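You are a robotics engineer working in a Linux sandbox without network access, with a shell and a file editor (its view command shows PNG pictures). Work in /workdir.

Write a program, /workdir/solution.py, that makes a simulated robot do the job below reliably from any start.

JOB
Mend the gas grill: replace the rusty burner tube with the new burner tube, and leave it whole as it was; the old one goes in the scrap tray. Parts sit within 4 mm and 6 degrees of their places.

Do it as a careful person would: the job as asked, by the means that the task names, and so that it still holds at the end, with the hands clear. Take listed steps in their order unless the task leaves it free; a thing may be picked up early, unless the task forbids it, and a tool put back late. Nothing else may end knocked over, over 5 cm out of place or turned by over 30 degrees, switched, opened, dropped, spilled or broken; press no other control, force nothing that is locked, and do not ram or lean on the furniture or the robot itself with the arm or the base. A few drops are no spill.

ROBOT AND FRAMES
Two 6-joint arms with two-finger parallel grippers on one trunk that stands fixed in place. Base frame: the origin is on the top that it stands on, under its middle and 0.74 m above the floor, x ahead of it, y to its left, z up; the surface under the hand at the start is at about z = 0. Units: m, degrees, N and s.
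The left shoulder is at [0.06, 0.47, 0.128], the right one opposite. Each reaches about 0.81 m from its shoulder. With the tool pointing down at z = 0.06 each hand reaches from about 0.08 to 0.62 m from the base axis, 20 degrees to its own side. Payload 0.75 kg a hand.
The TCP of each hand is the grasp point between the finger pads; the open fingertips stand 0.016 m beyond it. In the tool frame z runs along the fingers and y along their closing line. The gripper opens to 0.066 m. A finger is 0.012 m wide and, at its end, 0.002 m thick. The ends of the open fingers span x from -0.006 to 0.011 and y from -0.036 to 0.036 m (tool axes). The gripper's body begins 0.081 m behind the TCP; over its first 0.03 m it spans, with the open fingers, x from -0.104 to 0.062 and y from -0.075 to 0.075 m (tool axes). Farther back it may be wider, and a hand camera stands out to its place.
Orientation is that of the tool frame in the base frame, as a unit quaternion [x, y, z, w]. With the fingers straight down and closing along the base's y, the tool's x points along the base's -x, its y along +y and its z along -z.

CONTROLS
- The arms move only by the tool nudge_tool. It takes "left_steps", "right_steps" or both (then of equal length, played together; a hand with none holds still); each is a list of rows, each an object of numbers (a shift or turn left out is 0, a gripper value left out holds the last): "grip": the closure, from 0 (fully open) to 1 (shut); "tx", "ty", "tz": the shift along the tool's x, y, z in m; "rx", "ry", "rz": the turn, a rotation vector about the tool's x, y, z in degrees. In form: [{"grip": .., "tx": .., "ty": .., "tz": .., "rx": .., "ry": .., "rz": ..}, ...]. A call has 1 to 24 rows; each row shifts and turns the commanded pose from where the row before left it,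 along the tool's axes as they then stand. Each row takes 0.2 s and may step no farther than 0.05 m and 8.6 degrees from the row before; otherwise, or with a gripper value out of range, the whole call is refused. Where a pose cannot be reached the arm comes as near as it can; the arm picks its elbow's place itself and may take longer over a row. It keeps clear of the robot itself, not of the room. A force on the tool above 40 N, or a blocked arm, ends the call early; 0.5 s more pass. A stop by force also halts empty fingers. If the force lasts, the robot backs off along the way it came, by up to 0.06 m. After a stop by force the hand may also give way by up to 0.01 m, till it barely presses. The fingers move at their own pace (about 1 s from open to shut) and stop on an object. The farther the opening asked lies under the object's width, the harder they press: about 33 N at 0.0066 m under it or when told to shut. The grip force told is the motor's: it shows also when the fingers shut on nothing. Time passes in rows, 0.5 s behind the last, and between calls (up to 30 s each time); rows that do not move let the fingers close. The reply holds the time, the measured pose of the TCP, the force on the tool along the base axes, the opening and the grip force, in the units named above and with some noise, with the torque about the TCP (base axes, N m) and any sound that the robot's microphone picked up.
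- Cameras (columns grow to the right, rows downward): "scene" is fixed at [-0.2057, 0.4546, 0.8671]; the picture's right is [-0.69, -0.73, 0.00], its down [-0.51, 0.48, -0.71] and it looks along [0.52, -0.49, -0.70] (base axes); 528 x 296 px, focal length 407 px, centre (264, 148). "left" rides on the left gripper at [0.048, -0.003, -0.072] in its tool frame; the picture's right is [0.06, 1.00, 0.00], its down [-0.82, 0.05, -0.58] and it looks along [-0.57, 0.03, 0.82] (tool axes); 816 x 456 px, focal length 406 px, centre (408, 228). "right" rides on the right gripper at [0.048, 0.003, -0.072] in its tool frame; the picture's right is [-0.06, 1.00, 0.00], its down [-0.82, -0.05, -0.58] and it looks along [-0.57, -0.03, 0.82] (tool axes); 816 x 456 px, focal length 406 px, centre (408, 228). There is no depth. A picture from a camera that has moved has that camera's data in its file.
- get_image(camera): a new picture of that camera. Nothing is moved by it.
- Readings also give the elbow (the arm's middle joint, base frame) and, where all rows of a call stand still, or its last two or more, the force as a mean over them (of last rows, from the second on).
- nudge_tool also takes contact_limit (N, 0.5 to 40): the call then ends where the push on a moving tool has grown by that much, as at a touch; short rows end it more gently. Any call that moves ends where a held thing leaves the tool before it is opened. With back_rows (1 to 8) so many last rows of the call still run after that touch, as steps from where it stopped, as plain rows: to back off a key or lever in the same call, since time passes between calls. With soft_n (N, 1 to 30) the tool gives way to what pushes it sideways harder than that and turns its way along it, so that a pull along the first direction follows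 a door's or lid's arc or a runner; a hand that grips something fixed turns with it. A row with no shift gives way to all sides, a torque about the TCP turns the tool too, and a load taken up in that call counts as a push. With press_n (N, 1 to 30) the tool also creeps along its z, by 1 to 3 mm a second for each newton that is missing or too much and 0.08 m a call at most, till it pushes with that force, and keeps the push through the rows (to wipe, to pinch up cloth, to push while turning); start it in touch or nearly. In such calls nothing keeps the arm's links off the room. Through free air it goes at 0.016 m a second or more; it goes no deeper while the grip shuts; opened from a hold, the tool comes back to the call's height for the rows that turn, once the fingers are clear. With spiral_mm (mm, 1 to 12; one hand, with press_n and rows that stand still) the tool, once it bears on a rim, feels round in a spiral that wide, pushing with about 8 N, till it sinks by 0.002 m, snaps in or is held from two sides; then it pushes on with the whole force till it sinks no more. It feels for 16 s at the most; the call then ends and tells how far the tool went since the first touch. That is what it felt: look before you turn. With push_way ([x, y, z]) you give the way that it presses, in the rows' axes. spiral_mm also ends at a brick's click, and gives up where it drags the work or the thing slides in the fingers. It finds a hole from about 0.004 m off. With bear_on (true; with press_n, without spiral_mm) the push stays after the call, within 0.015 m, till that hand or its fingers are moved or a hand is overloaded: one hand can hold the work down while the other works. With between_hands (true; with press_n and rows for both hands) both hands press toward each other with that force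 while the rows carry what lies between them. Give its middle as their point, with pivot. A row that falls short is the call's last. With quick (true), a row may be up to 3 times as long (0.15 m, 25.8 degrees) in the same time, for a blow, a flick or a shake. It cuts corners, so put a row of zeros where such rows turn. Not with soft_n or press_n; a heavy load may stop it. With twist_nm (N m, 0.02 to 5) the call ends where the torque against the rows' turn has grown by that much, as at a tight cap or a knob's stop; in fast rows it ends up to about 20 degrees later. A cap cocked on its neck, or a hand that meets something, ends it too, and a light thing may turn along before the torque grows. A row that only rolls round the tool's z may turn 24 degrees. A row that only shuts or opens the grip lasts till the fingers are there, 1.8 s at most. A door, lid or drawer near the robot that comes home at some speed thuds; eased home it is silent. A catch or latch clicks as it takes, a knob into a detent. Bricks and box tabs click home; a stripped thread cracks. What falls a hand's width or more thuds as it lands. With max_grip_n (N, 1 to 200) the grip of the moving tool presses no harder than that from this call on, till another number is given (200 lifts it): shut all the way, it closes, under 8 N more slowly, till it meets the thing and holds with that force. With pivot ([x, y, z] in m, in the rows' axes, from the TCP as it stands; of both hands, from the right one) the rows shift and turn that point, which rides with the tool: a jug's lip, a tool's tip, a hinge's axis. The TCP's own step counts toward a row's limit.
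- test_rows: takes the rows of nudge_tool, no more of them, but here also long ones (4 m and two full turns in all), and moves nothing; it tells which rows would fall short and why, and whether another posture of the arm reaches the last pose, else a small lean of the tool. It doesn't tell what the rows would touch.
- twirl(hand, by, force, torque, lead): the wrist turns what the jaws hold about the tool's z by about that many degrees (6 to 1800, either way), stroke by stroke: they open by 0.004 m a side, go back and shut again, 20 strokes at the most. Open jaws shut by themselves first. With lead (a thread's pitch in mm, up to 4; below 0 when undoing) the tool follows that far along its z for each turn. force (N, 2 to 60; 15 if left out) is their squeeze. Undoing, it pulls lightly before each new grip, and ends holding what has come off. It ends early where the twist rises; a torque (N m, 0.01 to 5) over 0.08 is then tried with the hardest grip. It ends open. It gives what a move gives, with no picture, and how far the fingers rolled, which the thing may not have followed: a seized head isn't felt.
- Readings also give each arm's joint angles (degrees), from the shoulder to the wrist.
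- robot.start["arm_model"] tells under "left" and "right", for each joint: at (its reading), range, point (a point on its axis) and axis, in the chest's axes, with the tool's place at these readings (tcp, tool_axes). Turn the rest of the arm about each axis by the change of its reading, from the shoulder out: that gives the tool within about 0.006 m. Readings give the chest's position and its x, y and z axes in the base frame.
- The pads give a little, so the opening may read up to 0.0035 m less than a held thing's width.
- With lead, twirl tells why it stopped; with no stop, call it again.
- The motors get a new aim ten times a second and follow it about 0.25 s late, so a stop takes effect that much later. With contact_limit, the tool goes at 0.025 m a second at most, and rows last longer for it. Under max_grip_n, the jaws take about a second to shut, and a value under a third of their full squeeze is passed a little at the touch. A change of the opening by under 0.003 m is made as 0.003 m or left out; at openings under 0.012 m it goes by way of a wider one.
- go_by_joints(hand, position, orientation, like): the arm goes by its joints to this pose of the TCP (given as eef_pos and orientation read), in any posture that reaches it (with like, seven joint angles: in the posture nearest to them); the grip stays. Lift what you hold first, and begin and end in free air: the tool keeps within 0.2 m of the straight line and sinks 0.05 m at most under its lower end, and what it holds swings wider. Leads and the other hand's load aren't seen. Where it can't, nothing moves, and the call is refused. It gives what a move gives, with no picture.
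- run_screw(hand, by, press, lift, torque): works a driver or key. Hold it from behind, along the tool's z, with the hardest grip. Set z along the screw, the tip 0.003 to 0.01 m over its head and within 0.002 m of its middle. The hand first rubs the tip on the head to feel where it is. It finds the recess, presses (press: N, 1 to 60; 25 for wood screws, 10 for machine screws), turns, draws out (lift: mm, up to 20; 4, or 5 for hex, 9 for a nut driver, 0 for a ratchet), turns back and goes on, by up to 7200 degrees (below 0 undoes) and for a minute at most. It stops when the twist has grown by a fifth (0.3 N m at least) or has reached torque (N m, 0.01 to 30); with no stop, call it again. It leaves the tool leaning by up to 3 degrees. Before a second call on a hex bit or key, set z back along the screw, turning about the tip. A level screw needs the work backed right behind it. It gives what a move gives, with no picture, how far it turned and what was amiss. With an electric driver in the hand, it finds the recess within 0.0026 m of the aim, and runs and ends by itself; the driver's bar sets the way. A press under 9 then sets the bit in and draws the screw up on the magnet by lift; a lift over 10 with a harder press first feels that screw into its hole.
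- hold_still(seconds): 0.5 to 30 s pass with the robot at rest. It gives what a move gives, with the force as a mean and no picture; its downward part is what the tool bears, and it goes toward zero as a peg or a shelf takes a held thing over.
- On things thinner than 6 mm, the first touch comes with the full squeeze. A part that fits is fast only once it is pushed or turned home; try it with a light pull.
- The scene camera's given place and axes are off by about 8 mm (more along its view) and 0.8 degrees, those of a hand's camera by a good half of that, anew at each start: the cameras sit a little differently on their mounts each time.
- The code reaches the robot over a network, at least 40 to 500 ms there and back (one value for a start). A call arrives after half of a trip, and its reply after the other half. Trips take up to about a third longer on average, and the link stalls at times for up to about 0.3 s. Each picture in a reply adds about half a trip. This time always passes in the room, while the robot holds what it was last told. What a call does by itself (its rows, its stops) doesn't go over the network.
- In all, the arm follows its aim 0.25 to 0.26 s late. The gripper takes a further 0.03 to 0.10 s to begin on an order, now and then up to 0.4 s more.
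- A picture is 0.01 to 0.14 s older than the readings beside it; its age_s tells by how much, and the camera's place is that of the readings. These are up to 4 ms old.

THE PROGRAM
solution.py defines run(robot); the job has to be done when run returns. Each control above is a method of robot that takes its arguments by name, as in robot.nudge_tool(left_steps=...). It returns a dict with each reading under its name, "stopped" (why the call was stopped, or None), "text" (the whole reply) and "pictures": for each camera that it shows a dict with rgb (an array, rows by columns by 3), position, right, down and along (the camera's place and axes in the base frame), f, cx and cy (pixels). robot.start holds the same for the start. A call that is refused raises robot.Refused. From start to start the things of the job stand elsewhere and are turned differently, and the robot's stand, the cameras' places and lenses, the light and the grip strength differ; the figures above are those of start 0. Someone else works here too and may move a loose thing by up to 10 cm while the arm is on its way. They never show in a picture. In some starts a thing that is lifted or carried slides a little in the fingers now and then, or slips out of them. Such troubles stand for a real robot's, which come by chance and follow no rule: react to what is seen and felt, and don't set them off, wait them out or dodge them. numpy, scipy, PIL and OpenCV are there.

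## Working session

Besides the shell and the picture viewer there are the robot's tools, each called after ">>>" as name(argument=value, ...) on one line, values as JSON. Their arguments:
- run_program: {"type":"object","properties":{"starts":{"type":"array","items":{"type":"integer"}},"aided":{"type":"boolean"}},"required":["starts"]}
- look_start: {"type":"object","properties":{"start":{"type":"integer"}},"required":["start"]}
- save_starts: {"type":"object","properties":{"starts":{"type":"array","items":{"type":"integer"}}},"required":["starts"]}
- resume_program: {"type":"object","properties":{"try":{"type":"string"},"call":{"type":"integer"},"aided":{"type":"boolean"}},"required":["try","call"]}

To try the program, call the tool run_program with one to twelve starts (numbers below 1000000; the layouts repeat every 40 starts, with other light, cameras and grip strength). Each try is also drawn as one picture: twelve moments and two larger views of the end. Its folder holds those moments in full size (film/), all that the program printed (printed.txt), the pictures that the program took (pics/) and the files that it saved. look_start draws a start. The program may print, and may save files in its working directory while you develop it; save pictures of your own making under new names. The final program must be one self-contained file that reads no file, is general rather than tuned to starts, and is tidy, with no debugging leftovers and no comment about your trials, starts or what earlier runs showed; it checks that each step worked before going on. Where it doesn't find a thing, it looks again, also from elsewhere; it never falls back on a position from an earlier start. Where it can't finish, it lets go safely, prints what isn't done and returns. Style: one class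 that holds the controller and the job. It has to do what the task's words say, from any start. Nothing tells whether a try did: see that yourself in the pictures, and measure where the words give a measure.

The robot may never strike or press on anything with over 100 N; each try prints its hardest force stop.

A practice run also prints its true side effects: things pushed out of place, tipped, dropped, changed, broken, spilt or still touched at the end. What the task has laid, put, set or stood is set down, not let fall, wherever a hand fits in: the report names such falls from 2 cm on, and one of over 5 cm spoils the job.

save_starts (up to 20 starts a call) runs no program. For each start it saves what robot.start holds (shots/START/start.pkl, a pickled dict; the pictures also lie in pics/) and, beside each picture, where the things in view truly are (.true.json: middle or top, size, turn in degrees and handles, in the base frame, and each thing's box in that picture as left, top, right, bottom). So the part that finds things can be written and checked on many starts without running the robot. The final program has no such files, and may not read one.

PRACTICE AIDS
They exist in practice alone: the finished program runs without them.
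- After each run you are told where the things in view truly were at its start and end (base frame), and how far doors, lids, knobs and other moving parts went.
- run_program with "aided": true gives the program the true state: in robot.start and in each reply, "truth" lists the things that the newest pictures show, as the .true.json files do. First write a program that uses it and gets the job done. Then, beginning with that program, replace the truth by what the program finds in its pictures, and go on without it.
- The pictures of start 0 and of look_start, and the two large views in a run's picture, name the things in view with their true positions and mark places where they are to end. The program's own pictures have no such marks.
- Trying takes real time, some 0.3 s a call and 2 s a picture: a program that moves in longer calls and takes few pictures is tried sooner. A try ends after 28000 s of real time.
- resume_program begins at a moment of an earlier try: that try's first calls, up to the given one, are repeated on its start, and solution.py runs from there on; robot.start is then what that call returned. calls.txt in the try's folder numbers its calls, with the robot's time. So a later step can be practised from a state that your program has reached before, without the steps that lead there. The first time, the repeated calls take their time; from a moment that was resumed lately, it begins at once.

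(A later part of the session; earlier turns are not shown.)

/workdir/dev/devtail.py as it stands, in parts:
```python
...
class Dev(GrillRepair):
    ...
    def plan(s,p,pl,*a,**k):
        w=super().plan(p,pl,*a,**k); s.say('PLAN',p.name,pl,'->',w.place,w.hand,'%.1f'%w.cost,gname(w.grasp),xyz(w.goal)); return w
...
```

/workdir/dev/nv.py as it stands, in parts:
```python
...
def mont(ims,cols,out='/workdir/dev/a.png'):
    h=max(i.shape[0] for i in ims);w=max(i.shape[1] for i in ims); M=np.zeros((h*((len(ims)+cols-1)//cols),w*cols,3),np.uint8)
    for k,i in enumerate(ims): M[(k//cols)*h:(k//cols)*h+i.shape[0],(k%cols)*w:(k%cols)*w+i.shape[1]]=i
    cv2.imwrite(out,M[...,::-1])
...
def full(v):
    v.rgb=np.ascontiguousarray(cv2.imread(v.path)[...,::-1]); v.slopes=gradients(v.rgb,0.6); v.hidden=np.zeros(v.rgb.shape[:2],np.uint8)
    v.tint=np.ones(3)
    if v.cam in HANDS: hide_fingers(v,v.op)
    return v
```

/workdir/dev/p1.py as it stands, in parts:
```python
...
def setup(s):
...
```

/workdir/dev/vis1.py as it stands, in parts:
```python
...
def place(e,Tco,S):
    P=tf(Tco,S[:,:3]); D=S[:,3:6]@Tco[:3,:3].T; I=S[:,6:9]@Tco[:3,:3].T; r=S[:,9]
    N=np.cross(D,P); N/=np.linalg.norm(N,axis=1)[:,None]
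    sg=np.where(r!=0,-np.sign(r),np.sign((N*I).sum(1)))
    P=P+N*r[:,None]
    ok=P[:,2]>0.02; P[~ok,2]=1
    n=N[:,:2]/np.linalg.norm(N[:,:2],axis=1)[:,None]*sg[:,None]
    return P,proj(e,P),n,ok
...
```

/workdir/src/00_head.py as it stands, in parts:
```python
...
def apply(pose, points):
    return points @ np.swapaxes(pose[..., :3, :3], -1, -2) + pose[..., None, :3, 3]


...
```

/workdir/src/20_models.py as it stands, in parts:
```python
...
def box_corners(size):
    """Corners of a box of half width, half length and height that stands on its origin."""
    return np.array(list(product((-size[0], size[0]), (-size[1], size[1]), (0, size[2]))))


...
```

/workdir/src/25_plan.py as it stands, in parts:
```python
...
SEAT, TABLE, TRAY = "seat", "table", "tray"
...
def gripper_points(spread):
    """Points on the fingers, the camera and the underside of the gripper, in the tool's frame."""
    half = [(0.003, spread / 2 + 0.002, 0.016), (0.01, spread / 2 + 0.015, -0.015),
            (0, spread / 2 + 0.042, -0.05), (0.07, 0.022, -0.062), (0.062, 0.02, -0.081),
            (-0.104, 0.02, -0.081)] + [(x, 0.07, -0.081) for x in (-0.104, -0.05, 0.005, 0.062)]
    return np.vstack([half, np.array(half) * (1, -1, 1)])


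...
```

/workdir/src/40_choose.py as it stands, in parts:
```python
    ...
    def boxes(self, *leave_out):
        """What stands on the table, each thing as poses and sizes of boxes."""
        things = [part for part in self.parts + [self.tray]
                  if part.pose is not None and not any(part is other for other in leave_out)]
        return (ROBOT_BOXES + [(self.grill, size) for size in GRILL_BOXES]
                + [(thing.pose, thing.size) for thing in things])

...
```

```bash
            hold(part, inv(view.tool) @ result.pose)
        part.pose = view.tool @ part.held
        for solid in part.solids:
            hide(view, apply(part.pose, solid))
        return view

E
cat > src/40_choose.py <<'E'
    # ------------------------------------------------------------ choosing a way

    def boxes(self, *leave_out):
        """What stands on the table, each thing as poses and sizes of boxes."""
        things = [part for part in self.parts + [self.tray]
                  if part.pose is not None and not any(part is other for other in leave_out)]
        return (ROBOT_BOXES + [(self.grill, size) for size in GRILL_BOXES]
                + [(thing.pose, thing.size) for thing in things])

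    def surroundings(self, part, pose):
        """The crowding map for a hand that works on the part at pose; None within the grill."""
        if self.in_grill(pose):
            return None
        in_tray = over(self.tray.pose, self.tray.size, pose)
        return crowding_map(self.boxes(part, self.tray if in_tray else None), self.bare)

    def goals(self, part, place, hand, costs):
        """Poses that put the part in its place, and their costs."""
        if place == SEAT:
            return self.grill @ part.seat @ turn("z", part.turns), np.zeros(len(part.turns))
        if place == TRAY:
            x, askew, yaw = np.array(list(product((-0.02, 0, 0.02), (-6, 0, 6), (0, 180)))).T
            return (self.tray.pose @ shift(x, 0, 0.004) @ turn("z", askew + yaw),
                    (x / 0.02) ** 2 + (askew / 8) ** 2)
        poses, crowded = table_spots(part, [hand], costs, 400)
        x, y = (poses[:, :2, 3] - SHOULDER[hand][:2]).T
        return poses, crowded + 4 * np.maximum(np.abs(y) - 0.05, 0) + 3 * np.maximum(x - 0.3, 0)

    def plan(self, part, place):
        """The next move of the part: straight to its place, or to where it can be taken anew."""
        costs = crowding_map(self.boxes(part), self.bare)
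        around = self.surroundings(part, part.pose)
        takes, sets, ways = {}, {}, []
        for hand in HANDS:
            if part.held is None:
                takes[hand] = (effort(hand, part, part.pose[None], around)[0] + part.awkward
                               + part.shunned[hand])
            else:
                takes[hand] = np.full(len(part.grasps), 1e6)
                takes[hand][part.way.index] *= hand != part.way.hand
            poses, extra = self.goals(part, place, hand, costs)
            there = costs if place == TABLE else self.surroundings(part, poses[0])
            sets[hand] = effort(hand, part, poses, there) + extra[:, None]
            ways.append(cheapest(hand, part, poses, takes[hand] + sets[hand], costs, place))
        if min(way.cost for way in ways) > HANDOVER_COST + 1 and part.held is None:
            for first, second in product(HANDS, HANDS):
                onward = sets[second].min(0) + part.awkward + part.shunned[second]
                if takes[first].min() + onward.min() + HANDOVER_COST < min(way.cost for way in ways):
                    poses, extra = table_spots(part, (first, second), costs)
                    extra += (effort(second, part, poses, costs) + onward).min(1) + HANDOVER_COST
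                    total = takes[first] + effort(first, part, poses, costs) + extra[:, None]
                    ways.append(cheapest(first, part, poses, total, costs, TABLE))
        return min(ways, key=lambda way: way.cost)

    @staticmethod
    def shun(part):
        """Make the grasp that has failed, and those like it, dearer for that hand."""
        part.shunned[part.way.hand] += [2.0 * (gap(grasp, part.way.grasp)[1] < 10)
                                        for grasp in part.grasps]

    def way_out(self, part):
        """The least shift that brings a part on the table out from under the grill's fittings."""
        covered = footprints([(self.grill, np.add(size, 0.003)) for size in GRILL_BOXES])
        for distance, yaw in product(np.arange(0, 0.1, 0.005), (0, 90, 180, 270)):
            step = distance * (self.grill @ turn("z", yaw))[:3, 0]
            columns, rows = map_cells(apply(part.pose, part.outline) + step).T
            if not covered[rows, columns].any():
                return step
        return np.zeros(3)

E
cat > src/45_job.py <<'E'
    # ------------------------------------------------------------ taking a part

    @staticmethod
    def shaft(part, pose, grasp, start=None, end=None):
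        """TCP poses that move the part from start to end above pose; None is the carrying height."""
        top = max(CARRY_HEIGHT - pose[2, 3], STRAIGHT_RISE + 0.01)
        start, end = (top if rise is None else rise for rise in (start, end))
        steps = np.sin(np.linspace(0, np.pi / 2, 4 + int(abs(end - start) / 0.007))[1:]) ** 2
        lean = best_lean(part.way.hand, part, pose, grasp)
        return lifted(part.way.hand, part, pose, lean, start + steps * (end - start)) @ grasp

    def above(self, part, pose, grasp):
        return self.shaft(part, pose, grasp)[-1]

    def withdraw(self, part):
        """Stop pressing, open the fingers just clear of the part and draw them up."""
        hand = part.way.hand
        self.glide(hand, self.tool(hand), touching=True)
        self.set_opening(hand, part.spread)
        part.held = None
        self.follow(hand, self.shaft(part, part.pose, inv(part.pose) @ self.tool(hand), 0))
        self.set_opening(hand, FULL_OPENING)

    def grip(self, part):
        """From above the part, bring the fingers round it and shut them; tell if they hold it."""
        hand, grasp = part.way.hand, part.way.grasp
        self.set_opening(hand, part.spread)
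        if not self.follow(hand, self.shaft(part, part.pose, grasp, None, STRAIGHT_RISE)):
            return False
        view = self.look(hand)
        result = track(view, part, part.pose, part.pose, (0.002, 0.002, 0.002, 0.7, 1, 0.7), True)
        part.seen = self.looks_right(view, part, result) and gap(part.pose, result.pose)[0] < 0.012
        if not part.seen:
            return False
        part.pose = result.pose
        if not (self.settle(hand, raised(part.pose, STRAIGHT_RISE - 0.005) @ grasp, 0.0015, 0.004)
                and self.settle(hand, part.pose @ grasp, 0.001, 0.0012)
                and gap(self.tool(hand), part.pose @ grasp)[0] < 0.004):
            return False
        hold(part, inv(self.tool(hand)) @ part.pose)
        self.set_opening(hand, 0)
        return abs(self.opening(hand) - part.width) < 0.004

    def pick(self, part):
        """Take the part up to the carrying height; return whether that worked."""
        hand, before = part.way.hand, part.pose
        self.make_room(hand)
        self.swing(hand, self.above(part, before, part.way.grasp))
        if not (self.recognise(self.look(hand), part, before[:3, 3], 0.12)
                and np.less(gap(before, part.pose), (0.015, 8)).all()):
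            self.grill_seen &= not self.in_grill(before)
            return False
        part.lay = part.pose
        if not self.grip(part):
            self.shun(part)
            self.withdraw(part)
            return False
        self.see_in_hand(part)
        part.lay = lying = part.pose
        if part.untouched and sits(part, self.grill @ part.seat, 0.004, 0.0055):
            for user in (self.old, self.new) if part is self.old else (part,):
                user.seat = inv(self.grill) @ lying
        part.untouched = False
        if not self.in_grill(lying) and self.way_out(part).any():
            lying = shift(*self.way_out(part) + (0, 0, 0.004)) @ lying
            self.glide(hand, lying @ inv(part.held), touching=True)
        self.carry(part, self.shaft(part, lying, inv(part.held), 0))
        self.see_in_hand(part)
        self.settle(hand, self.above(part, lying, part.aloft), 0.003, 0.003)
        self.check_hold(part)
        return True

    def check_hold(self, part):
        if self.opening(part.way.hand) < 0.3 * part.width:
            raise Lost

    def carry(self, part, poses, touching=False):
        arrived = self.follow(part.way.hand, poses, touching)
        self.check_hold(part)
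        return arrived

    # ------------------------------------------------------------ putting a part down

    def bring_over(self, part, goal):
        hand = part.way.hand
        self.carry(part, arc(hand, self.tool(hand), self.above(part, goal, part.aloft)))
        return self.see_in_hand(part)

    def set_down(self, part, goal):
        """Lower the part onto the table or into the tray; return whether it got there."""
        hand = part.way.hand
        self.carry(part, self.shaft(part, goal, part.aloft, None, 0.015))
        self.see_in_hand(part)
        self.glide(hand, raised(goal, -0.003) @ part.grasp, 0.003, touching=True)
        part.pose = self.tool(hand) @ inv(part.grasp)
        return part.pose[2, 3] < goal[2, 3] + 0.012

    def tip_in(self, part, goal):
        """Dip a corner of the part into its pocket, push it to the walls there and lay it flat."""
        hand = part.way.hand
        side = np.sign((inv(goal) @ shift(*SHOULDER[hand]))[:2, 3])
        corner = shift(*side * part.size[:2])

        def tipped(push, tip, rise):
            return (goal @ shift(*side * push, rise) @ corner @ turn("y", 3.3 * tip * side[0])
                    @ turn("x", -2.3 * tip * side[1]) @ inv(corner) @ part.grasp)

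        self.settle(hand, tipped(-0.0035, 1, part.entry), 0.001, 0.002)
        self.settle(hand, tipped(-0.0035, 1, 0.003), 0.001, 0.0012)
        self.carry(part, [tipped(push, 1, 0.003) for push in np.linspace(-0.002, 0.003, 4)]
                   + [tipped(0.0025, tip, 0.004 * tip - 0.001) for tip in np.linspace(1, 0, 6)], True)

    def fit_grate(self, part, goal):
        """Tip the part into its pocket; if an edge stays up on a wall, try farther downhill."""
        aim = goal
        for _ in range(4):
            self.tip_in(part, aim)
            self.see_in_hand(part)
            if part.seen and sits(part, goal, 0.0035, 0.009):
                return True
            downhill = part.pose[:3, 2] * (1, 1, 0)
            aim = shift(*0.003 * downhill / max(norm(downhill), 0.03)) @ aim
            self.glide(part.way.hand, raised(self.tool(part.way.hand), STRAIGHT_RISE))
            self.see_in_hand(part)
            if not part.seen or part.skew > MOST_SKEW:
                break
        return False

    def fit_in(self, part, goal):
        """Lower the part onto its supports, feeling round for them; return whether it sits."""
        hand = part.way.hand
        for x, y in ((0, 0), (0, 0.002), (0, -0.002), (0.002, 0), (-0.002, 0)):
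            if not self.settle(hand, goal @ shift(x, y, part.entry) @ part.grasp, 0.0007, 0.002):
                break
            self.glide(hand, goal @ shift(x, y, -0.003) @ part.grasp, 0.002, touching=True)
            self.see_in_hand(part)
            if part.seen and sits(part, goal, 0.003, 0.004):
                return True
            circle = [shift(0.003 * np.cos(a), 0.003 * np.sin(a)) for a in np.linspace(0, 4 * np.pi, 19)]
            self.carry(part, raised(goal, -0.004) @ np.array(circle + [shift()] * 2) @ part.grasp, True)
            self.see_in_hand(part)
            if part.seen and sits(part, goal, 0.003, 0.004):
                return True
            self.glide(hand, raised(self.tool(hand), STRAIGHT_RISE))
            self.see_in_hand(part)
            if not part.seen or part.skew > MOST_SKEW:
                break
        return False

    def seat(self, part, goal):
        """From above its seat, lower the part into it; return whether it sits."""
        self.settle(part.way.hand, self.above(part, goal, part.aloft), 0.001, 0.003)
        self.carry(part, self.shaft(part, goal, part.aloft, None, STRAIGHT_RISE))
        self.see_in_hand(part)
        return (part.seen and part.skew < MOST_SKEW
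                and (self.fit_grate if part is self.grate else self.fit_in)(part, goal))

    def put(self, part):
        """Carry the held part to the goal of its way and leave it there, or else on the table."""
        for _ in range(4):
            way = part.way
            view = self.bring_over(part, way.goal)
            if way.place == SEAT:
                arrived = self.grill_seen = (self.grill_stays(view) and part.skew < MOST_SKEW
                                             and self.seat(part, way.goal))
            elif way.place == TRAY:
                arrived = self.tray.seen = self.tray_stays(view) and self.set_down(part, way.goal)
            else:
                arrived = self.set_down(part, way.goal)
                self.bare &= footprints([] if arrived else [(way.goal, part.size)]) == 0
            if arrived:
                self.withdraw(part)
                return
            self.shun(part)
            part.pose = self.tool(way.hand) @ inv(part.grasp)
            if part.pose[2, 3] < CARRY_HEIGHT - 0.01:
                self.carry(part, self.shaft(part, part.pose, part.grasp, 0))
            part.way = self.plan(part, TABLE)
        raise Stuck(f"the {part.name} cannot be set down")

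    # ------------------------------------------------------------ the job

    def lies_at(self, part, place):
        if place == SEAT:
            return sits(part, self.grill @ part.seat, 0.0035, 0.0055)
        if place == TRAY:
            return all(over(self.tray.pose, self.tray.size, shift(*corner))
                       for corner in apply(part.pose, part.corners)) and part.pose[2, 3] < 0.012
        return part.pose[2, 3] < 0.02 and not self.in_grill(part.pose)

    def move(self, part):
        """Take the part along its way, and look where it has got to."""
        hand = part.way.hand
        try:
            if not self.pick(part):
                return
            self.put(part)
        except Lost:
            part.pose = self.tool(hand) @ inv(part.grasp)
            self.withdraw(part)
            if norm(part.pose[:2, 3] - part.lay[:2, 3]) < 0.03:
                part.pose = part.lay
        self.recognise(self.look(hand), part, part.pose[:3, 3], 0.12)
        self.tray.seen &= not over(self.tray.pose, self.tray.size, part.pose)

    def bring(self, part, place):
        """Move a part until it is seen to lie in its place."""
        for _ in range(12):
            if not self.grill_seen:
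                self.search_grill()
            for thing in (self.tray, part):
                if not thing.seen:
                    self.search(thing)
            if self.lies_at(part, place):
                return
            part.way = self.plan(part, place)
            if part.way.cost > IMPOSSIBLE:
                raise Stuck(f"no arm can bring the {part.name} to the {place}")
            self.move(part)
        raise Stuck(f"the {part.name} does not get to the {place}")

    def mend(self):
        for hand in HANDS:
            self.fold(hand)
        self.survey(self.calibrate())
        while self.todo:
            part, place = self.todo[0]
            if place == TRAY and self.in_grill(part.pose) and self.plan(part, TRAY).cost > 7:
                # The way to the tray is cramped; there is more room once the new tube is in.
                self.todo[:2] = (part, TABLE), self.todo[1], (part, TRAY)
            else:
                self.bring(part, place)
                self.todo.pop(0)

    def stand_clear(self):
        """Put back what a hand still holds, and draw both arms in."""
        for part in self.parts:
            if part.held is not None:
                with suppress(Lost):
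                    self.bring_over(part, part.lay)
                    self.set_down(part, part.lay)
                self.withdraw(part)
        for hand in HANDS:
            self.fold(hand)


E
cat > src/50_run.py <<'E'
def run(robot):
    job = GrillRepair(robot)
    try:
        job.mend()
    except (Stuck, robot.Refused, np.linalg.LinAlgError) as trouble:
        print(f"Stopped: {trouble}.")
        print("Not done:", ", ".join(f"{part.name} to the {place}" for part, place in job.todo))
    job.stand_clear()
E
python - <<'E'
p='/workdir/src/00_head.py'; s=open(p).read()
s=s.replace('from itertools import permutations, product','from contextlib import suppress\nfrom itertools import product'); open(p,'w').write(s)
p='/workdir/src/25_plan.py'; s=open(p).read()
s=s.replace('HANDOVER_COST = 2.5\n','HANDOVER_COST = 2.5\nMOST_SKEW = 6\n'); open(p,'w').write(s)
E
cat > dev/devtail.py <<'E'

import pickle as _pk, time as _tm, traceback as _tb, sys as _sys
np.set_printoptions(suppress=True,linewidth=220,precision=1)
LOG=[]; STATE={}; TXT=[]; NOTES=[]
def out(*a): TXT.append(' '.join(str(x) for x in a))
_fit=fit
def fit(view,model,pose,frame,sigma,reaches,start=np.zeros(6)):
    r=_fit(view,model,pose,frame,sigma,reaches,start)
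    if hasattr(view,'rec'):
        k=len(model); old=view.rec['fits'].get(k)
        if old is None or r.merit>old['merit']: view.rec['fits'][k]=dict(model=model.astype(np.float32),pose=r.pose,merit=r.merit,share=r.share,hits=r.hits)
    return r
class Spy:
    def __init__(s,robot): s.r=robot; s.start=robot.start; s.Refused=robot.Refused; s.n=0; s.truth=None; s.t=0
    def __getattr__(s,name):
        def call(**kw):
            s.n+=1; r=getattr(s.r,name)(**kw)
            if name=='get_image': s.truth=r.get('truth')
            else:
                s.t=r.get('t')
                x=[l for l in r['text'].split('\n') if not l.startswith(('t:','left_','right_','chest','left joints','right joints','stops so far'))]
                if x or r['stopped']: out('   !',s.n,name,r['stopped'],x); NOTES.append('!%d:%s'%(s.n,(r['stopped'] or x[0])[:24]))
            return r
        return call
def dif(A,B):
    v=to_vector(inv(A)@B); return np.r_[v[:3]*1e3,np.degrees(v[3:])]
def xyz(T): return '(%.3f %.3f %.3f yaw %.0f tilt %.1f)'%(*T[:3,3],yaw_of(T),tilt_of(T))
def gname(g):
    return '(%+.0f p%.0f r%.0f y%.0f)'%(np.degrees(np.arctan2(-g[1,0],-g[0,0])),np.degrees(np.arcsin(-g[2,0])),np.degrees(np.arcsin(g[2,1])),1e3*(g@shift(z=0.008))[1,3])
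NAMES={'grate':'grill grate','heat shield':'heat shield','rusty tube':'rusty burner tube','new tube':'burner tube','scrap tray':'scrap tray'}
class Dev(GrillRepair):
    def say(s,*a): out(f'[{s.robot.n} v{len(LOG)-1}]',*a)
    def note(s,t): NOTES.append(f'{s.robot.n}:{t}')
    def true(s,p):
        ts=[t for t in s.robot.truth or [] if t['name']==NAMES[p.name] and 'centre' in t]
        if not ts or p.pose is None: return ''
        c=(p.pose@[0,0,p.size[2]/2,1])[:3]; t=min(ts,key=lambda t:norm(c-t['centre']))
        return 'TRUE err %s yaw %.0f tilt %s'%((c-t['centre'])*1e3,(yaw_of(p.pose)-t['yaw']+90)%180-90,t.get('tilt'))
    def fits(s): return ' '.join('%.2f/%.0f'%(f['share'],f['hits']) for k,f in LOG[-1]['fits'].items() if k!=48)
    def look(self,camera,*a,**k):
        v=super().look(camera,*a,**k)
        v.rec=dict(n=self.robot.n,cam=camera,pose=v.pose,tool=getattr(v,'tool',None),joints=getattr(v,'joints',None),f=v.f,centre=v.centre,fits={},truth=self.robot.truth,op=self.opening(camera) if camera in HANDS else 0,t=self.robot.t)
        LOG.append(v.rec); return v
    def place_view(s,v):
        super().place_view(v)
        if hasattr(v,'rec'): v.rec.update(pose=v.pose,tool=v.tool)
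    def solve_calibration(s,*a):
        s.miss=super().solve_calibration(*a); return s.miss
    def survey(s,v):
        s.say('calibrated',s.miss,xyz(s.grill))
        super().survey(v); STATE.update(bare=s.bare.copy(),grill=s.grill,tray=s.tray.pose,new=s.new.pose,arm=s.arm)
    def plan(s,p,pl,*a,**k):
        w=super().plan(p,pl,*a,**k); s.say('PLAN',p.name,pl,'->',w.place,w.hand,'%.1f'%w.cost,gname(w.grasp),xyz(w.goal)); return w
    def recognise(s,v,p,*a,**k):
        old=p.pose; r=super().recognise(v,p,*a,**k)
        s.say('recognise',p.name,r,s.fits(),xyz(p.pose) if r else '',dif(old,p.pose) if r and old is not None else '',s.true(p) if r else '')
        if not r and old is not None: s.note('unseen '+p.name[:3])
        return r
    def see_in_hand(s,p,*a,**k):
        old=p.held; h=p.way.hand; v=super().see_in_hand(p,*a,**k)
        s.say(' in hand',s.fits(),'op %.4f'%s.opening(h),'slide',dif(old,p.held),'skew %.1f'%p.skew,'at',dif(s.grill@p.seat,alike(p,p.pose,s.grill@p.seat)) if over(s.grill,RIM,p.pose) else xyz(p.pose),'F',np.array(s.reply[h+'_ft_force']),s.true(p))
        if not p.seen: s.note('blind '+p.name[:3])
        return v
    def grill_stays(s,v,*a,**k):
        g=super().grill_stays(v,*a,**k); f=LOG[-1]['fits'].get(len(OTHER_HALF)); s.say(' grill_stays',g,s.fits(),dif(s.grill@shift(0.084,0,0.12),f['pose']@shift(0.084,0,0.12)))
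        if not g: s.note('grill?')
        return g
    def search_grill(s):
        old=s.grill; super().search_grill(); s.say('search_grill',s.fits(),dif(old,s.grill),dif(old,LOG[-1]['fits'][len(OTHER_HALF)]['pose']))
    def tray_stays(s,v,*a,**k):
        g=super().tray_stays(v,*a,**k); s.say(' tray_stays',g,s.fits(),'%.2f'%share_of(yellowness(v,s.tray.pose)))
        if not g: s.note('tray?')
        return g
    def follow(s,h,poses,touching=False):
        r=super().follow(h,poses,touching)
        if touching: s.say('  touch miss',(s.tool(h)[:3,3]-poses[-1][:3,3])*1e3,'F',np.array(s.reply[h+'_ft_force']))
        return r
    def lies_at(s,p,pl,*a,**k):
        r=super().lies_at(p,pl,*a,**k); s.say('lies_at',p.name,pl,r,dif(s.grill@p.seat,alike(p,p.pose,s.grill@p.seat)) if pl==SEAT and s.in_grill(p.pose) else ''); return r
    def way_out(s,p):
        r=super().way_out(p)
        if r.any(): s.say('way_out',r*1e3); s.note('wayout')
        return r
    def grip(s,p):
        r=super().grip(p); s.say('grip',r,s.fits(),'op %.4f'%s.opening(p.way.hand))
        if not r: s.note('nogrip '+p.name[:3])
        return r
    def tip_in(s,*a):
        s.say('tip_in'); s.note('tip'); return super().tip_in(*a)
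    def seat(s,p,*a,**k):
        r=super().seat(p,*a,**k); s.say('seat',r)
        if not r: s.note('noseat '+p.name[:3])
        return r
    def settle(s,h,g,*a,**k):
        n=s.robot.n; r=super().settle(h,g,*a,**k); s.say('  settle',s.robot.n-n,(s.tool(h)[:3,3]-g[:3,3])*1e3,'%.2f'%gap(s.tool(h),g)[1]); return r
def run(robot):
    x=Dev(Spy(robot)); t0=_tm.time()
    try: x.mend(); end='DONE'
    except Exception as e: out(_tb.format_exc()); end='FAIL '+repr(e)
    try: x.stand_clear()
    except Exception as e: out(_tb.format_exc()); end+=' FAIL2 '+repr(e)
    line=f"{end} calls {x.robot.n} views {len(LOG)} t {x.robot.t} real {_tm.time()-t0:.0f} cpu {_tm.process_time():.0f} | "+', '.join(NOTES)
    out(line); print(line[:600]); open('log.txt','w').write('\n'.join(TXT)+'\n')
    _pk.dump(LOG,open('log.pkl','wb')); _pk.dump(STATE,open('state.pkl','wb'))
E
bash dev/b.sh
cd dev; sed -i "s/make_tube('old'),make_tube('new')/make_tube('old',RUST),make_tube('new',STEEL)/" p1.py
sed -i "s/w=x.plan(p,pl); h=w.hand/w=x.plan(p,pl); wo=x.way_out(p) if not x.in_grill(p.pose) else np.zeros(3); out+=['WAYOUT(%s'%wo]*int(wo.any()); h=w.hand/" p1.py
export OMP_NUM_THREADS=1; (python - <<'E' > o0.txt 2>&1 &
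import sys,re
s=open('p1.py').read().replace("map(int,sys.argv[1:]) if sys.argv[1:] else range(40)","range(0,40,2)"); exec(s)
E
python - <<'E' > o1.txt 2>&1
import sys,re
s=open('p1.py').read().replace("map(int,sys.argv[1:]) if sys.argv[1:] else range(40)","range(1,40,2)"); exec(s)
E
wait); cat o0.txt o1.txt
```

```text
built
0 3s gra>ta:l0.4 hea>ta:l0.8 old>tr:r2.2 new>se:r3.7 hea>se:l0.3 gra>se:l0.4
        new>se:r3.7(-90 p0 r0 y0)[0, 12] d[409, 467, 572, 569] leaf73 mast136 gr18
2 4s gra>ta:l0.6 hea>ta:l1.7 old>ta:l5.8 old>tr:r0.7 new>ta:r6.0 new>se:l2.7 hea>se:l0.8 gra>se:l0.4
        old>ta:l5.8(+90 p14 r3 y-0)[0, 12] d[492, 526, 545, 547] leaf401 mast53 gr18
        new>ta:r6.0(+90 p7 r6 y-0)[0, 0] d[411, 463, 418, 474] leaf314 mast55 gr18
4 1s gra>ta:l2.2 hea>ta:r2.2 old>tr:r1.5 new>se:r3.1 hea>se:r1.3 gra>se:l2.1
6 1s gra>ta:l1.6 hea>ta:r0.4 old>tr:r0.1 new>se:r3.1 hea>se:r0.3 gra>se:l1.6
8 1s gra>ta:r2.1 hea>ta:l0.6 old>tr:r3.0 new>se:r3.7 hea>se:l0.6 gra>se:r1.6
        new>se:r3.7(-90 p0 r-10 y0)[0, 12] d[390, 449, 571, 561] leaf127 mast198 gr18
10 4s gra>ta:l0.7 hea>ta:l1.4 old>ta:l7.1 old>tr:r2.2 new>ta:r4.8 new>se:l1.7 hea>se:l0.5 gra>se:l0.6
        old>ta:l7.1(+90 p18 r0 y-8)[0, 0] d[407, 446, 500, 543] leaf135 mast30 gr18
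        new>ta:r4.8(-90 p7 r0 y0)[0, 0] d[402, 458, 393, 454] leaf80 mast97 gr36
12 2s gra>ta:l0.3 hea>ta:l1.1 old>tr:r3.3 new>se:r3.6 hea>se:l0.5 gra>se:l0.3
        new>se:r3.6(+90 p0 r10 y-0)[0, 16] d[357, 417, 582, 558] leaf357 mast115 gr19
14 2s gra>ta:l2.0 hea>ta:l0.9 old>ta:l4.6 old>tr:r0.9 new>se:l2.6 hea>se:l0.7 gra>se:l1.0
        old>ta:l4.6(+90 p7 r0 y-0)[0, 0] d[491, 526, 489, 536] leaf408 mast55 gr18
16 1s gra>ta:l0.5 hea>ta:l0.8 old>tr:r1.3 new>se:r3.4 hea>se:l0.3 gra>se:l0.5
18 5s gra>ta:l0.4 hea>ta:l1.1 old>ta:l7.8 old>tr:r0.5 new>ta:r7.6 new>se:l4.3 hea>se:l0.5 gra>se:l0.3
        old>ta:l7.8(+90 p18 r0 y-0)[0, 12] d[458, 495, 593, 597] leaf377 mast138 gr18
        new>ta:r7.6(-90 p7 r6 y0)[0, 0] d[290, 366, 362, 424] leaf403 mast76 gr50
        new>se:l4.3(+90 p7 r6 y-0)[20, 0] d[593, 568, 489, 525] leaf403 mast67 gr18
20 1s gra>ta:l1.3 hea>ta:r1.0 old>tr:r0.1 new>se:r1.0 hea>se:r0.2 gra>se:l1.3
22 1s gra>ta:l2.9 hea>ta:r1.7 old>tr:r0.8 new>se:r1.3 hea>se:r0.7 gra>se:l2.9
24 6s gra>ta:l1.6 hea>ta:l2.2 old>ta:l3.4 old>tr:r0.2 new>ta:r3.4 new>se:l0.8 hea>se:l1.2 gra>se:l1.1
26 5s gra>ta:l1.8 hea>ta:l2.8 old>ta:l4.0 old>tr:r0.1 new>ta:r4.6 new>se:l0.9 hea>se:l1.9 gra>se:l0.7
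        old>ta:l4.0(+90 p18 r0 y-0)[0, 0] d[405, 444, 508, 548] leaf201 mast95 gr18
        new>ta:r4.6(-90 p7 r6 y0)[0, 0] d[481, 531, 399, 458] leaf82 mast78 gr36
28 1s gra>ta:l0.5 hea>ta:l1.9 old>tr:r2.0 new>se:r2.9 hea>se:l1.2 gra>se:l0.5
30 2s gra>ta:l0.8 hea>ta:l1.4 old>tr:r3.3 new>se:r3.5 hea>se:l0.5 gra>se:l0.8
        new>se:r3.5(+90 p0 r10 y-0)[0, 16] d[239, 323, 581, 558] leaf373 mast104 gr19
32 5s gra>ta:l2.4 hea>ta:l3.8 old>ta:l5.0 old>tr:r0.6 new>ta:r4.4 new>se:l0.5 hea>se:l2.8 gra>se:l1.0
        hea>ta:l3.8(+90 p21 r0 y-14)[0, 0] d[365, 400, 217, 302] leaf103 mast61 gr18
        old>ta:l5.0(+90 p0 r0 y-0)[0, 4] d[436, 475, 544, 574] leaf116 mast97 gr18
        new>ta:r4.4(-90 p7 r6 y0)[0, 0] d[413, 466, 413, 470] leaf139 mast60 gr36
34 2s gra>ta:l1.5 hea>ta:l2.8 old>ta:l9.2 old>tr:r2.6 new>se:l2.2 hea>se:l1.8 gra>se:l0.6
        old>ta:l9.2(+90 p18 r0 y-8)[0, 0] d[384, 425, 486, 530] leaf173 mast30 gr18
36 1s gra>ta:l2.1 hea>ta:r1.5 old>tr:r0.1 new>se:r3.2 hea>se:r0.3 gra>se:l2.1
38 1s gra>ta:l1.2 hea>ta:r2.8 old>tr:r2.2 new>se:r2.2 hea>se:r2.0 gra>se:l1.2
1 4s gra>ta:l0.3 hea>ta:l2.7 old>tr:r4.0 new>se:r4.2 hea>se:l1.2 gra>se:l0.0
        old>tr:r4.0(+90 p0 r10 y-8)[16, 0] d[589, 567, 291, 361] leaf321 mast131 gr19
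        new>se:r4.2(+90 p0 r10 y-8)[0, 16] d[352, 414, 589, 567] leaf404 mast66 gr19
3 1s gra>ta:l0.4 hea>ta:r0.4 old>tr:r0.3 new>se:r2.5 hea>se:r0.4 gra>se:l0.4
5 4s gra>ta:l0.6 hea>ta:l1.9 old>ta:l4.5 old>tr:r0.1 new>ta:r4.7 new>se:l1.9 hea>se:l1.3 gra>se:l0.6
        old>ta:l4.5(+90 p14 r-3 y-0)[0, 0] d[517, 551, 526, 566] leaf403 mast100 gr18
        new>ta:r4.7(+90 p0 r0 y-0)[0, 0] d[437, 487, 446, 499] leaf265 mast84 gr65
7 8s gra>ta:l1.7 hea>ta:l1.9 old>ta:l6.2 old>tr:r0.3 new>ta:r5.2 new>se:l2.1 hea>se:l0.5 gra>se:l0.7
        old>ta:l6.2(-90 p14 r3 y0)[0, 16] d[506, 540, 563, 552] leaf159 mast52 gr18
        new>ta:r5.2(-90 p7 r0 y0)[0, 0] d[419, 475, 459, 512] leaf102 mast180 gr50
9 4s gra>ta:l0.5 hea>ta:r0.5 old>tr:r0.5 new>ta:r13.2 new>se:r0.8 hea>se:r0.5 gra>se:l0.5
        new>ta:r13.2(+90 p7 r16 y-8)[0, 0] d[319, 383, 324, 388] leaf85 mast65 gr18
11 1s gra>ta:l0.4 hea>ta:l1.6 old>tr:r1.5 new>se:r2.1 hea>se:l0.9 gra>se:l0.3
13 4s gra>ta:l1.9 hea>ta:l1.4 old>ta:l4.2 old>tr:r0.0 new>ta:r4.3 new>se:l0.8 hea>se:l0.4 gra>se:l1.8
        old>ta:l4.2(+90 p18 r0 y-0)[0, 0] d[496, 528, 533, 572] leaf155 mast86 gr18
        new>ta:r4.3(+90 p14 r-3 y-0)[0, 0] d[311, 376, 479, 529] leaf115 mast49 gr30
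15 5s gra>ta:l1.8 hea>ta:l2.0 old>ta:l3.1 old>tr:r0.1 new>ta:r3.6 new>se:l0.5 hea>se:l0.8 gra>se:l0.8
        new>ta:r3.6(-90 p0 r-5 y0)[0, 0] d[495, 540, 470, 521] leaf213 mast89 gr67
17 3s gra>ta:l0.6 hea>ta:l2.3 old>ta:l5.5 old>tr:r0.6 new>ta:r5.1 new>se:l2.2 hea>se:l1.7 gra>se:l0.5
        old>ta:l5.5(+90 p18 r0 y-0)[0, 4] d[533, 565, 539, 567] leaf177 mast53 gr18
        new>ta:r5.1(-90 p14 r-3 y0)[0, 0] d[346, 410, 414, 469] leaf102 mast58 gr46
19 1s gra>ta:l1.1 hea>ta:r2.6 old>tr:r2.6 new>se:r3.9 hea>se:r2.6 gra>se:l1.1
        new>se:r3.9(+90 p14 r-3 y-8)[0, 8] d[349, 407, 588, 592] leaf246 mast234 gr18
21 6s gra>ta:l0.5 hea>ta:l2.1 old>ta:l7.3 old>tr:r0.7 new>ta:r6.2 new>se:l3.1 hea>se:l1.5 gra>se:l0.5
        old>ta:l7.3(+90 p0 r-5 y-0)[0, 20] d[519, 555, 570, 558] leaf207 mast91 gr18
        new>ta:r6.2(+90 p7 r0 y-0)[0, 0] d[364, 424, 366, 423] leaf161 mast107 gr49
23 1s gra>ta:l2.0 hea>ta:r0.5 old>tr:r0.1 new>se:r2.4 hea>se:r0.4 gra>se:l2.0
25 4s gra>ta:l1.0 hea>ta:l1.9 old>ta:l7.2 old>tr:r0.6 new>ta:r8.5 new>se:l3.0 hea>se:l0.9 gra>se:l1.0
        old>ta:l7.2(+90 p18 r0 y-0)[0, 20] d[518, 549, 580, 554] leaf159 mast46 gr18
        new>ta:r8.5(+90 p15 r-8 y-0)[0, 0] d[478, 526, 446, 498] leaf49 mast27 gr18
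27 5s gra>ta:l0.4 hea>ta:l1.3 old>ta:l5.7 old>tr:r0.4 new>ta:r6.7 new>se:l3.2 hea>se:l0.5 gra>se:l0.4
        old>ta:l5.7(+90 p18 r0 y-0)[0, 16] d[424, 461, 566, 555] leaf414 mast53 gr18
        new>ta:r6.7(+90 p0 r5 y-0)[0, 0] d[505, 549, 387, 446] leaf243 mast74 gr47
29 1s gra>ta:r2.8 hea>ta:r8.1 old>tr:r0.1 new>se:r0.5 hea>se:r5.9 gra>se:r1.6
        hea>ta:r8.1(+90 p0 r0 y-0)[0, 0] d[476, 505, 505, 551] leaf-15 mast211 gr18
        hea>se:r5.9(+90 p0 r0 y-0)[0, 0] d[505, 551, 476, 505] leaf-15 mast211 gr18
31 6s gra>ta:l1.0 hea>ta:l1.4 old>ta:l5.8 old>tr:r1.8 new>ta:r5.0 new>se:l1.4 hea>se:l0.8 gra>se:l0.6
        old>ta:l5.8(+90 p18 r0 y-0)[0, 0] d[471, 506, 477, 521] leaf120 mast35 gr18
        new>ta:r5.0(+90 p14 r3 y-0)[0, 0] d[414, 466, 466, 516] leaf55 mast43 gr18
33 1s gra>ta:l0.6 hea>ta:r0.7 old>tr:r0.5 new>se:r1.2 hea>se:r0.7 gra>se:l0.6
35 1s gra>ta:l0.4 hea>ta:l0.8 old>tr:r0.8 new>se:r1.1 hea>se:l0.3 gra>se:l0.4
37 1s gra>ta:r0.6 hea>ta:l0.5 old>tr:r0.5 new>se:r2.5 hea>se:l0.5 gra>se:r0.5
39 1s gra>ta:l0.8 hea>ta:r1.7 old>tr:r0.7 new>se:r0.9 hea>se:r0.8 gra>se:l0.8
```

```bash
cd /workdir/dev; cat > p2.py <<'E'
from p1 import *
ims=[]
def px(P): return np.c_[(0.7-P[:,1])*500,(0.8-P[:,0])*500].astype(np.int32)
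def box(im,T,size,col,th=1): cv2.polylines(im,[cv2.convexHull(px(apply(T,box_corners(size))))],True,col,th)
for s in map(int,sys.argv[1:]):
    x=setup(s); im=np.full((460,700,3),255,np.uint8)
    for T,size in x.boxes(): box(im,T,size,(0,0,0))
    box(im,x.leaf,(0.21,0.097,0),(150,150,150)); txt=[]
    for (p,pl),col in zip(((x.grate,TABLE),(x.shield,TABLE),(x.old,TRAY),(x.new,SEAT)),((0,0,255),(0,160,0),(255,0,0),(255,0,255))):
        for k in range(3):
            w=x.plan(p,pl); box(im,w.goal,p.size,col,2); txt.append(f"{p.name[:3]}>{w.place[:2]}:{w.hand[0]}{w.cost:.1f}")
            for T in (p.pose,w.goal): cv2.polylines(im,[cv2.convexHull(px(apply(T@w.grasp,gripper_points(p.spread))))],True,col,1)
            p.pose=w.goal
            if w.place==pl: break
    cv2.putText(im,f'{s} '+' '.join(txt),(3,14),0,0.45,(0,0,0),1); ims.append(im)
mont(ims,2)
E
python p2.py 29 9 34 25
```

```text
(no output)
```

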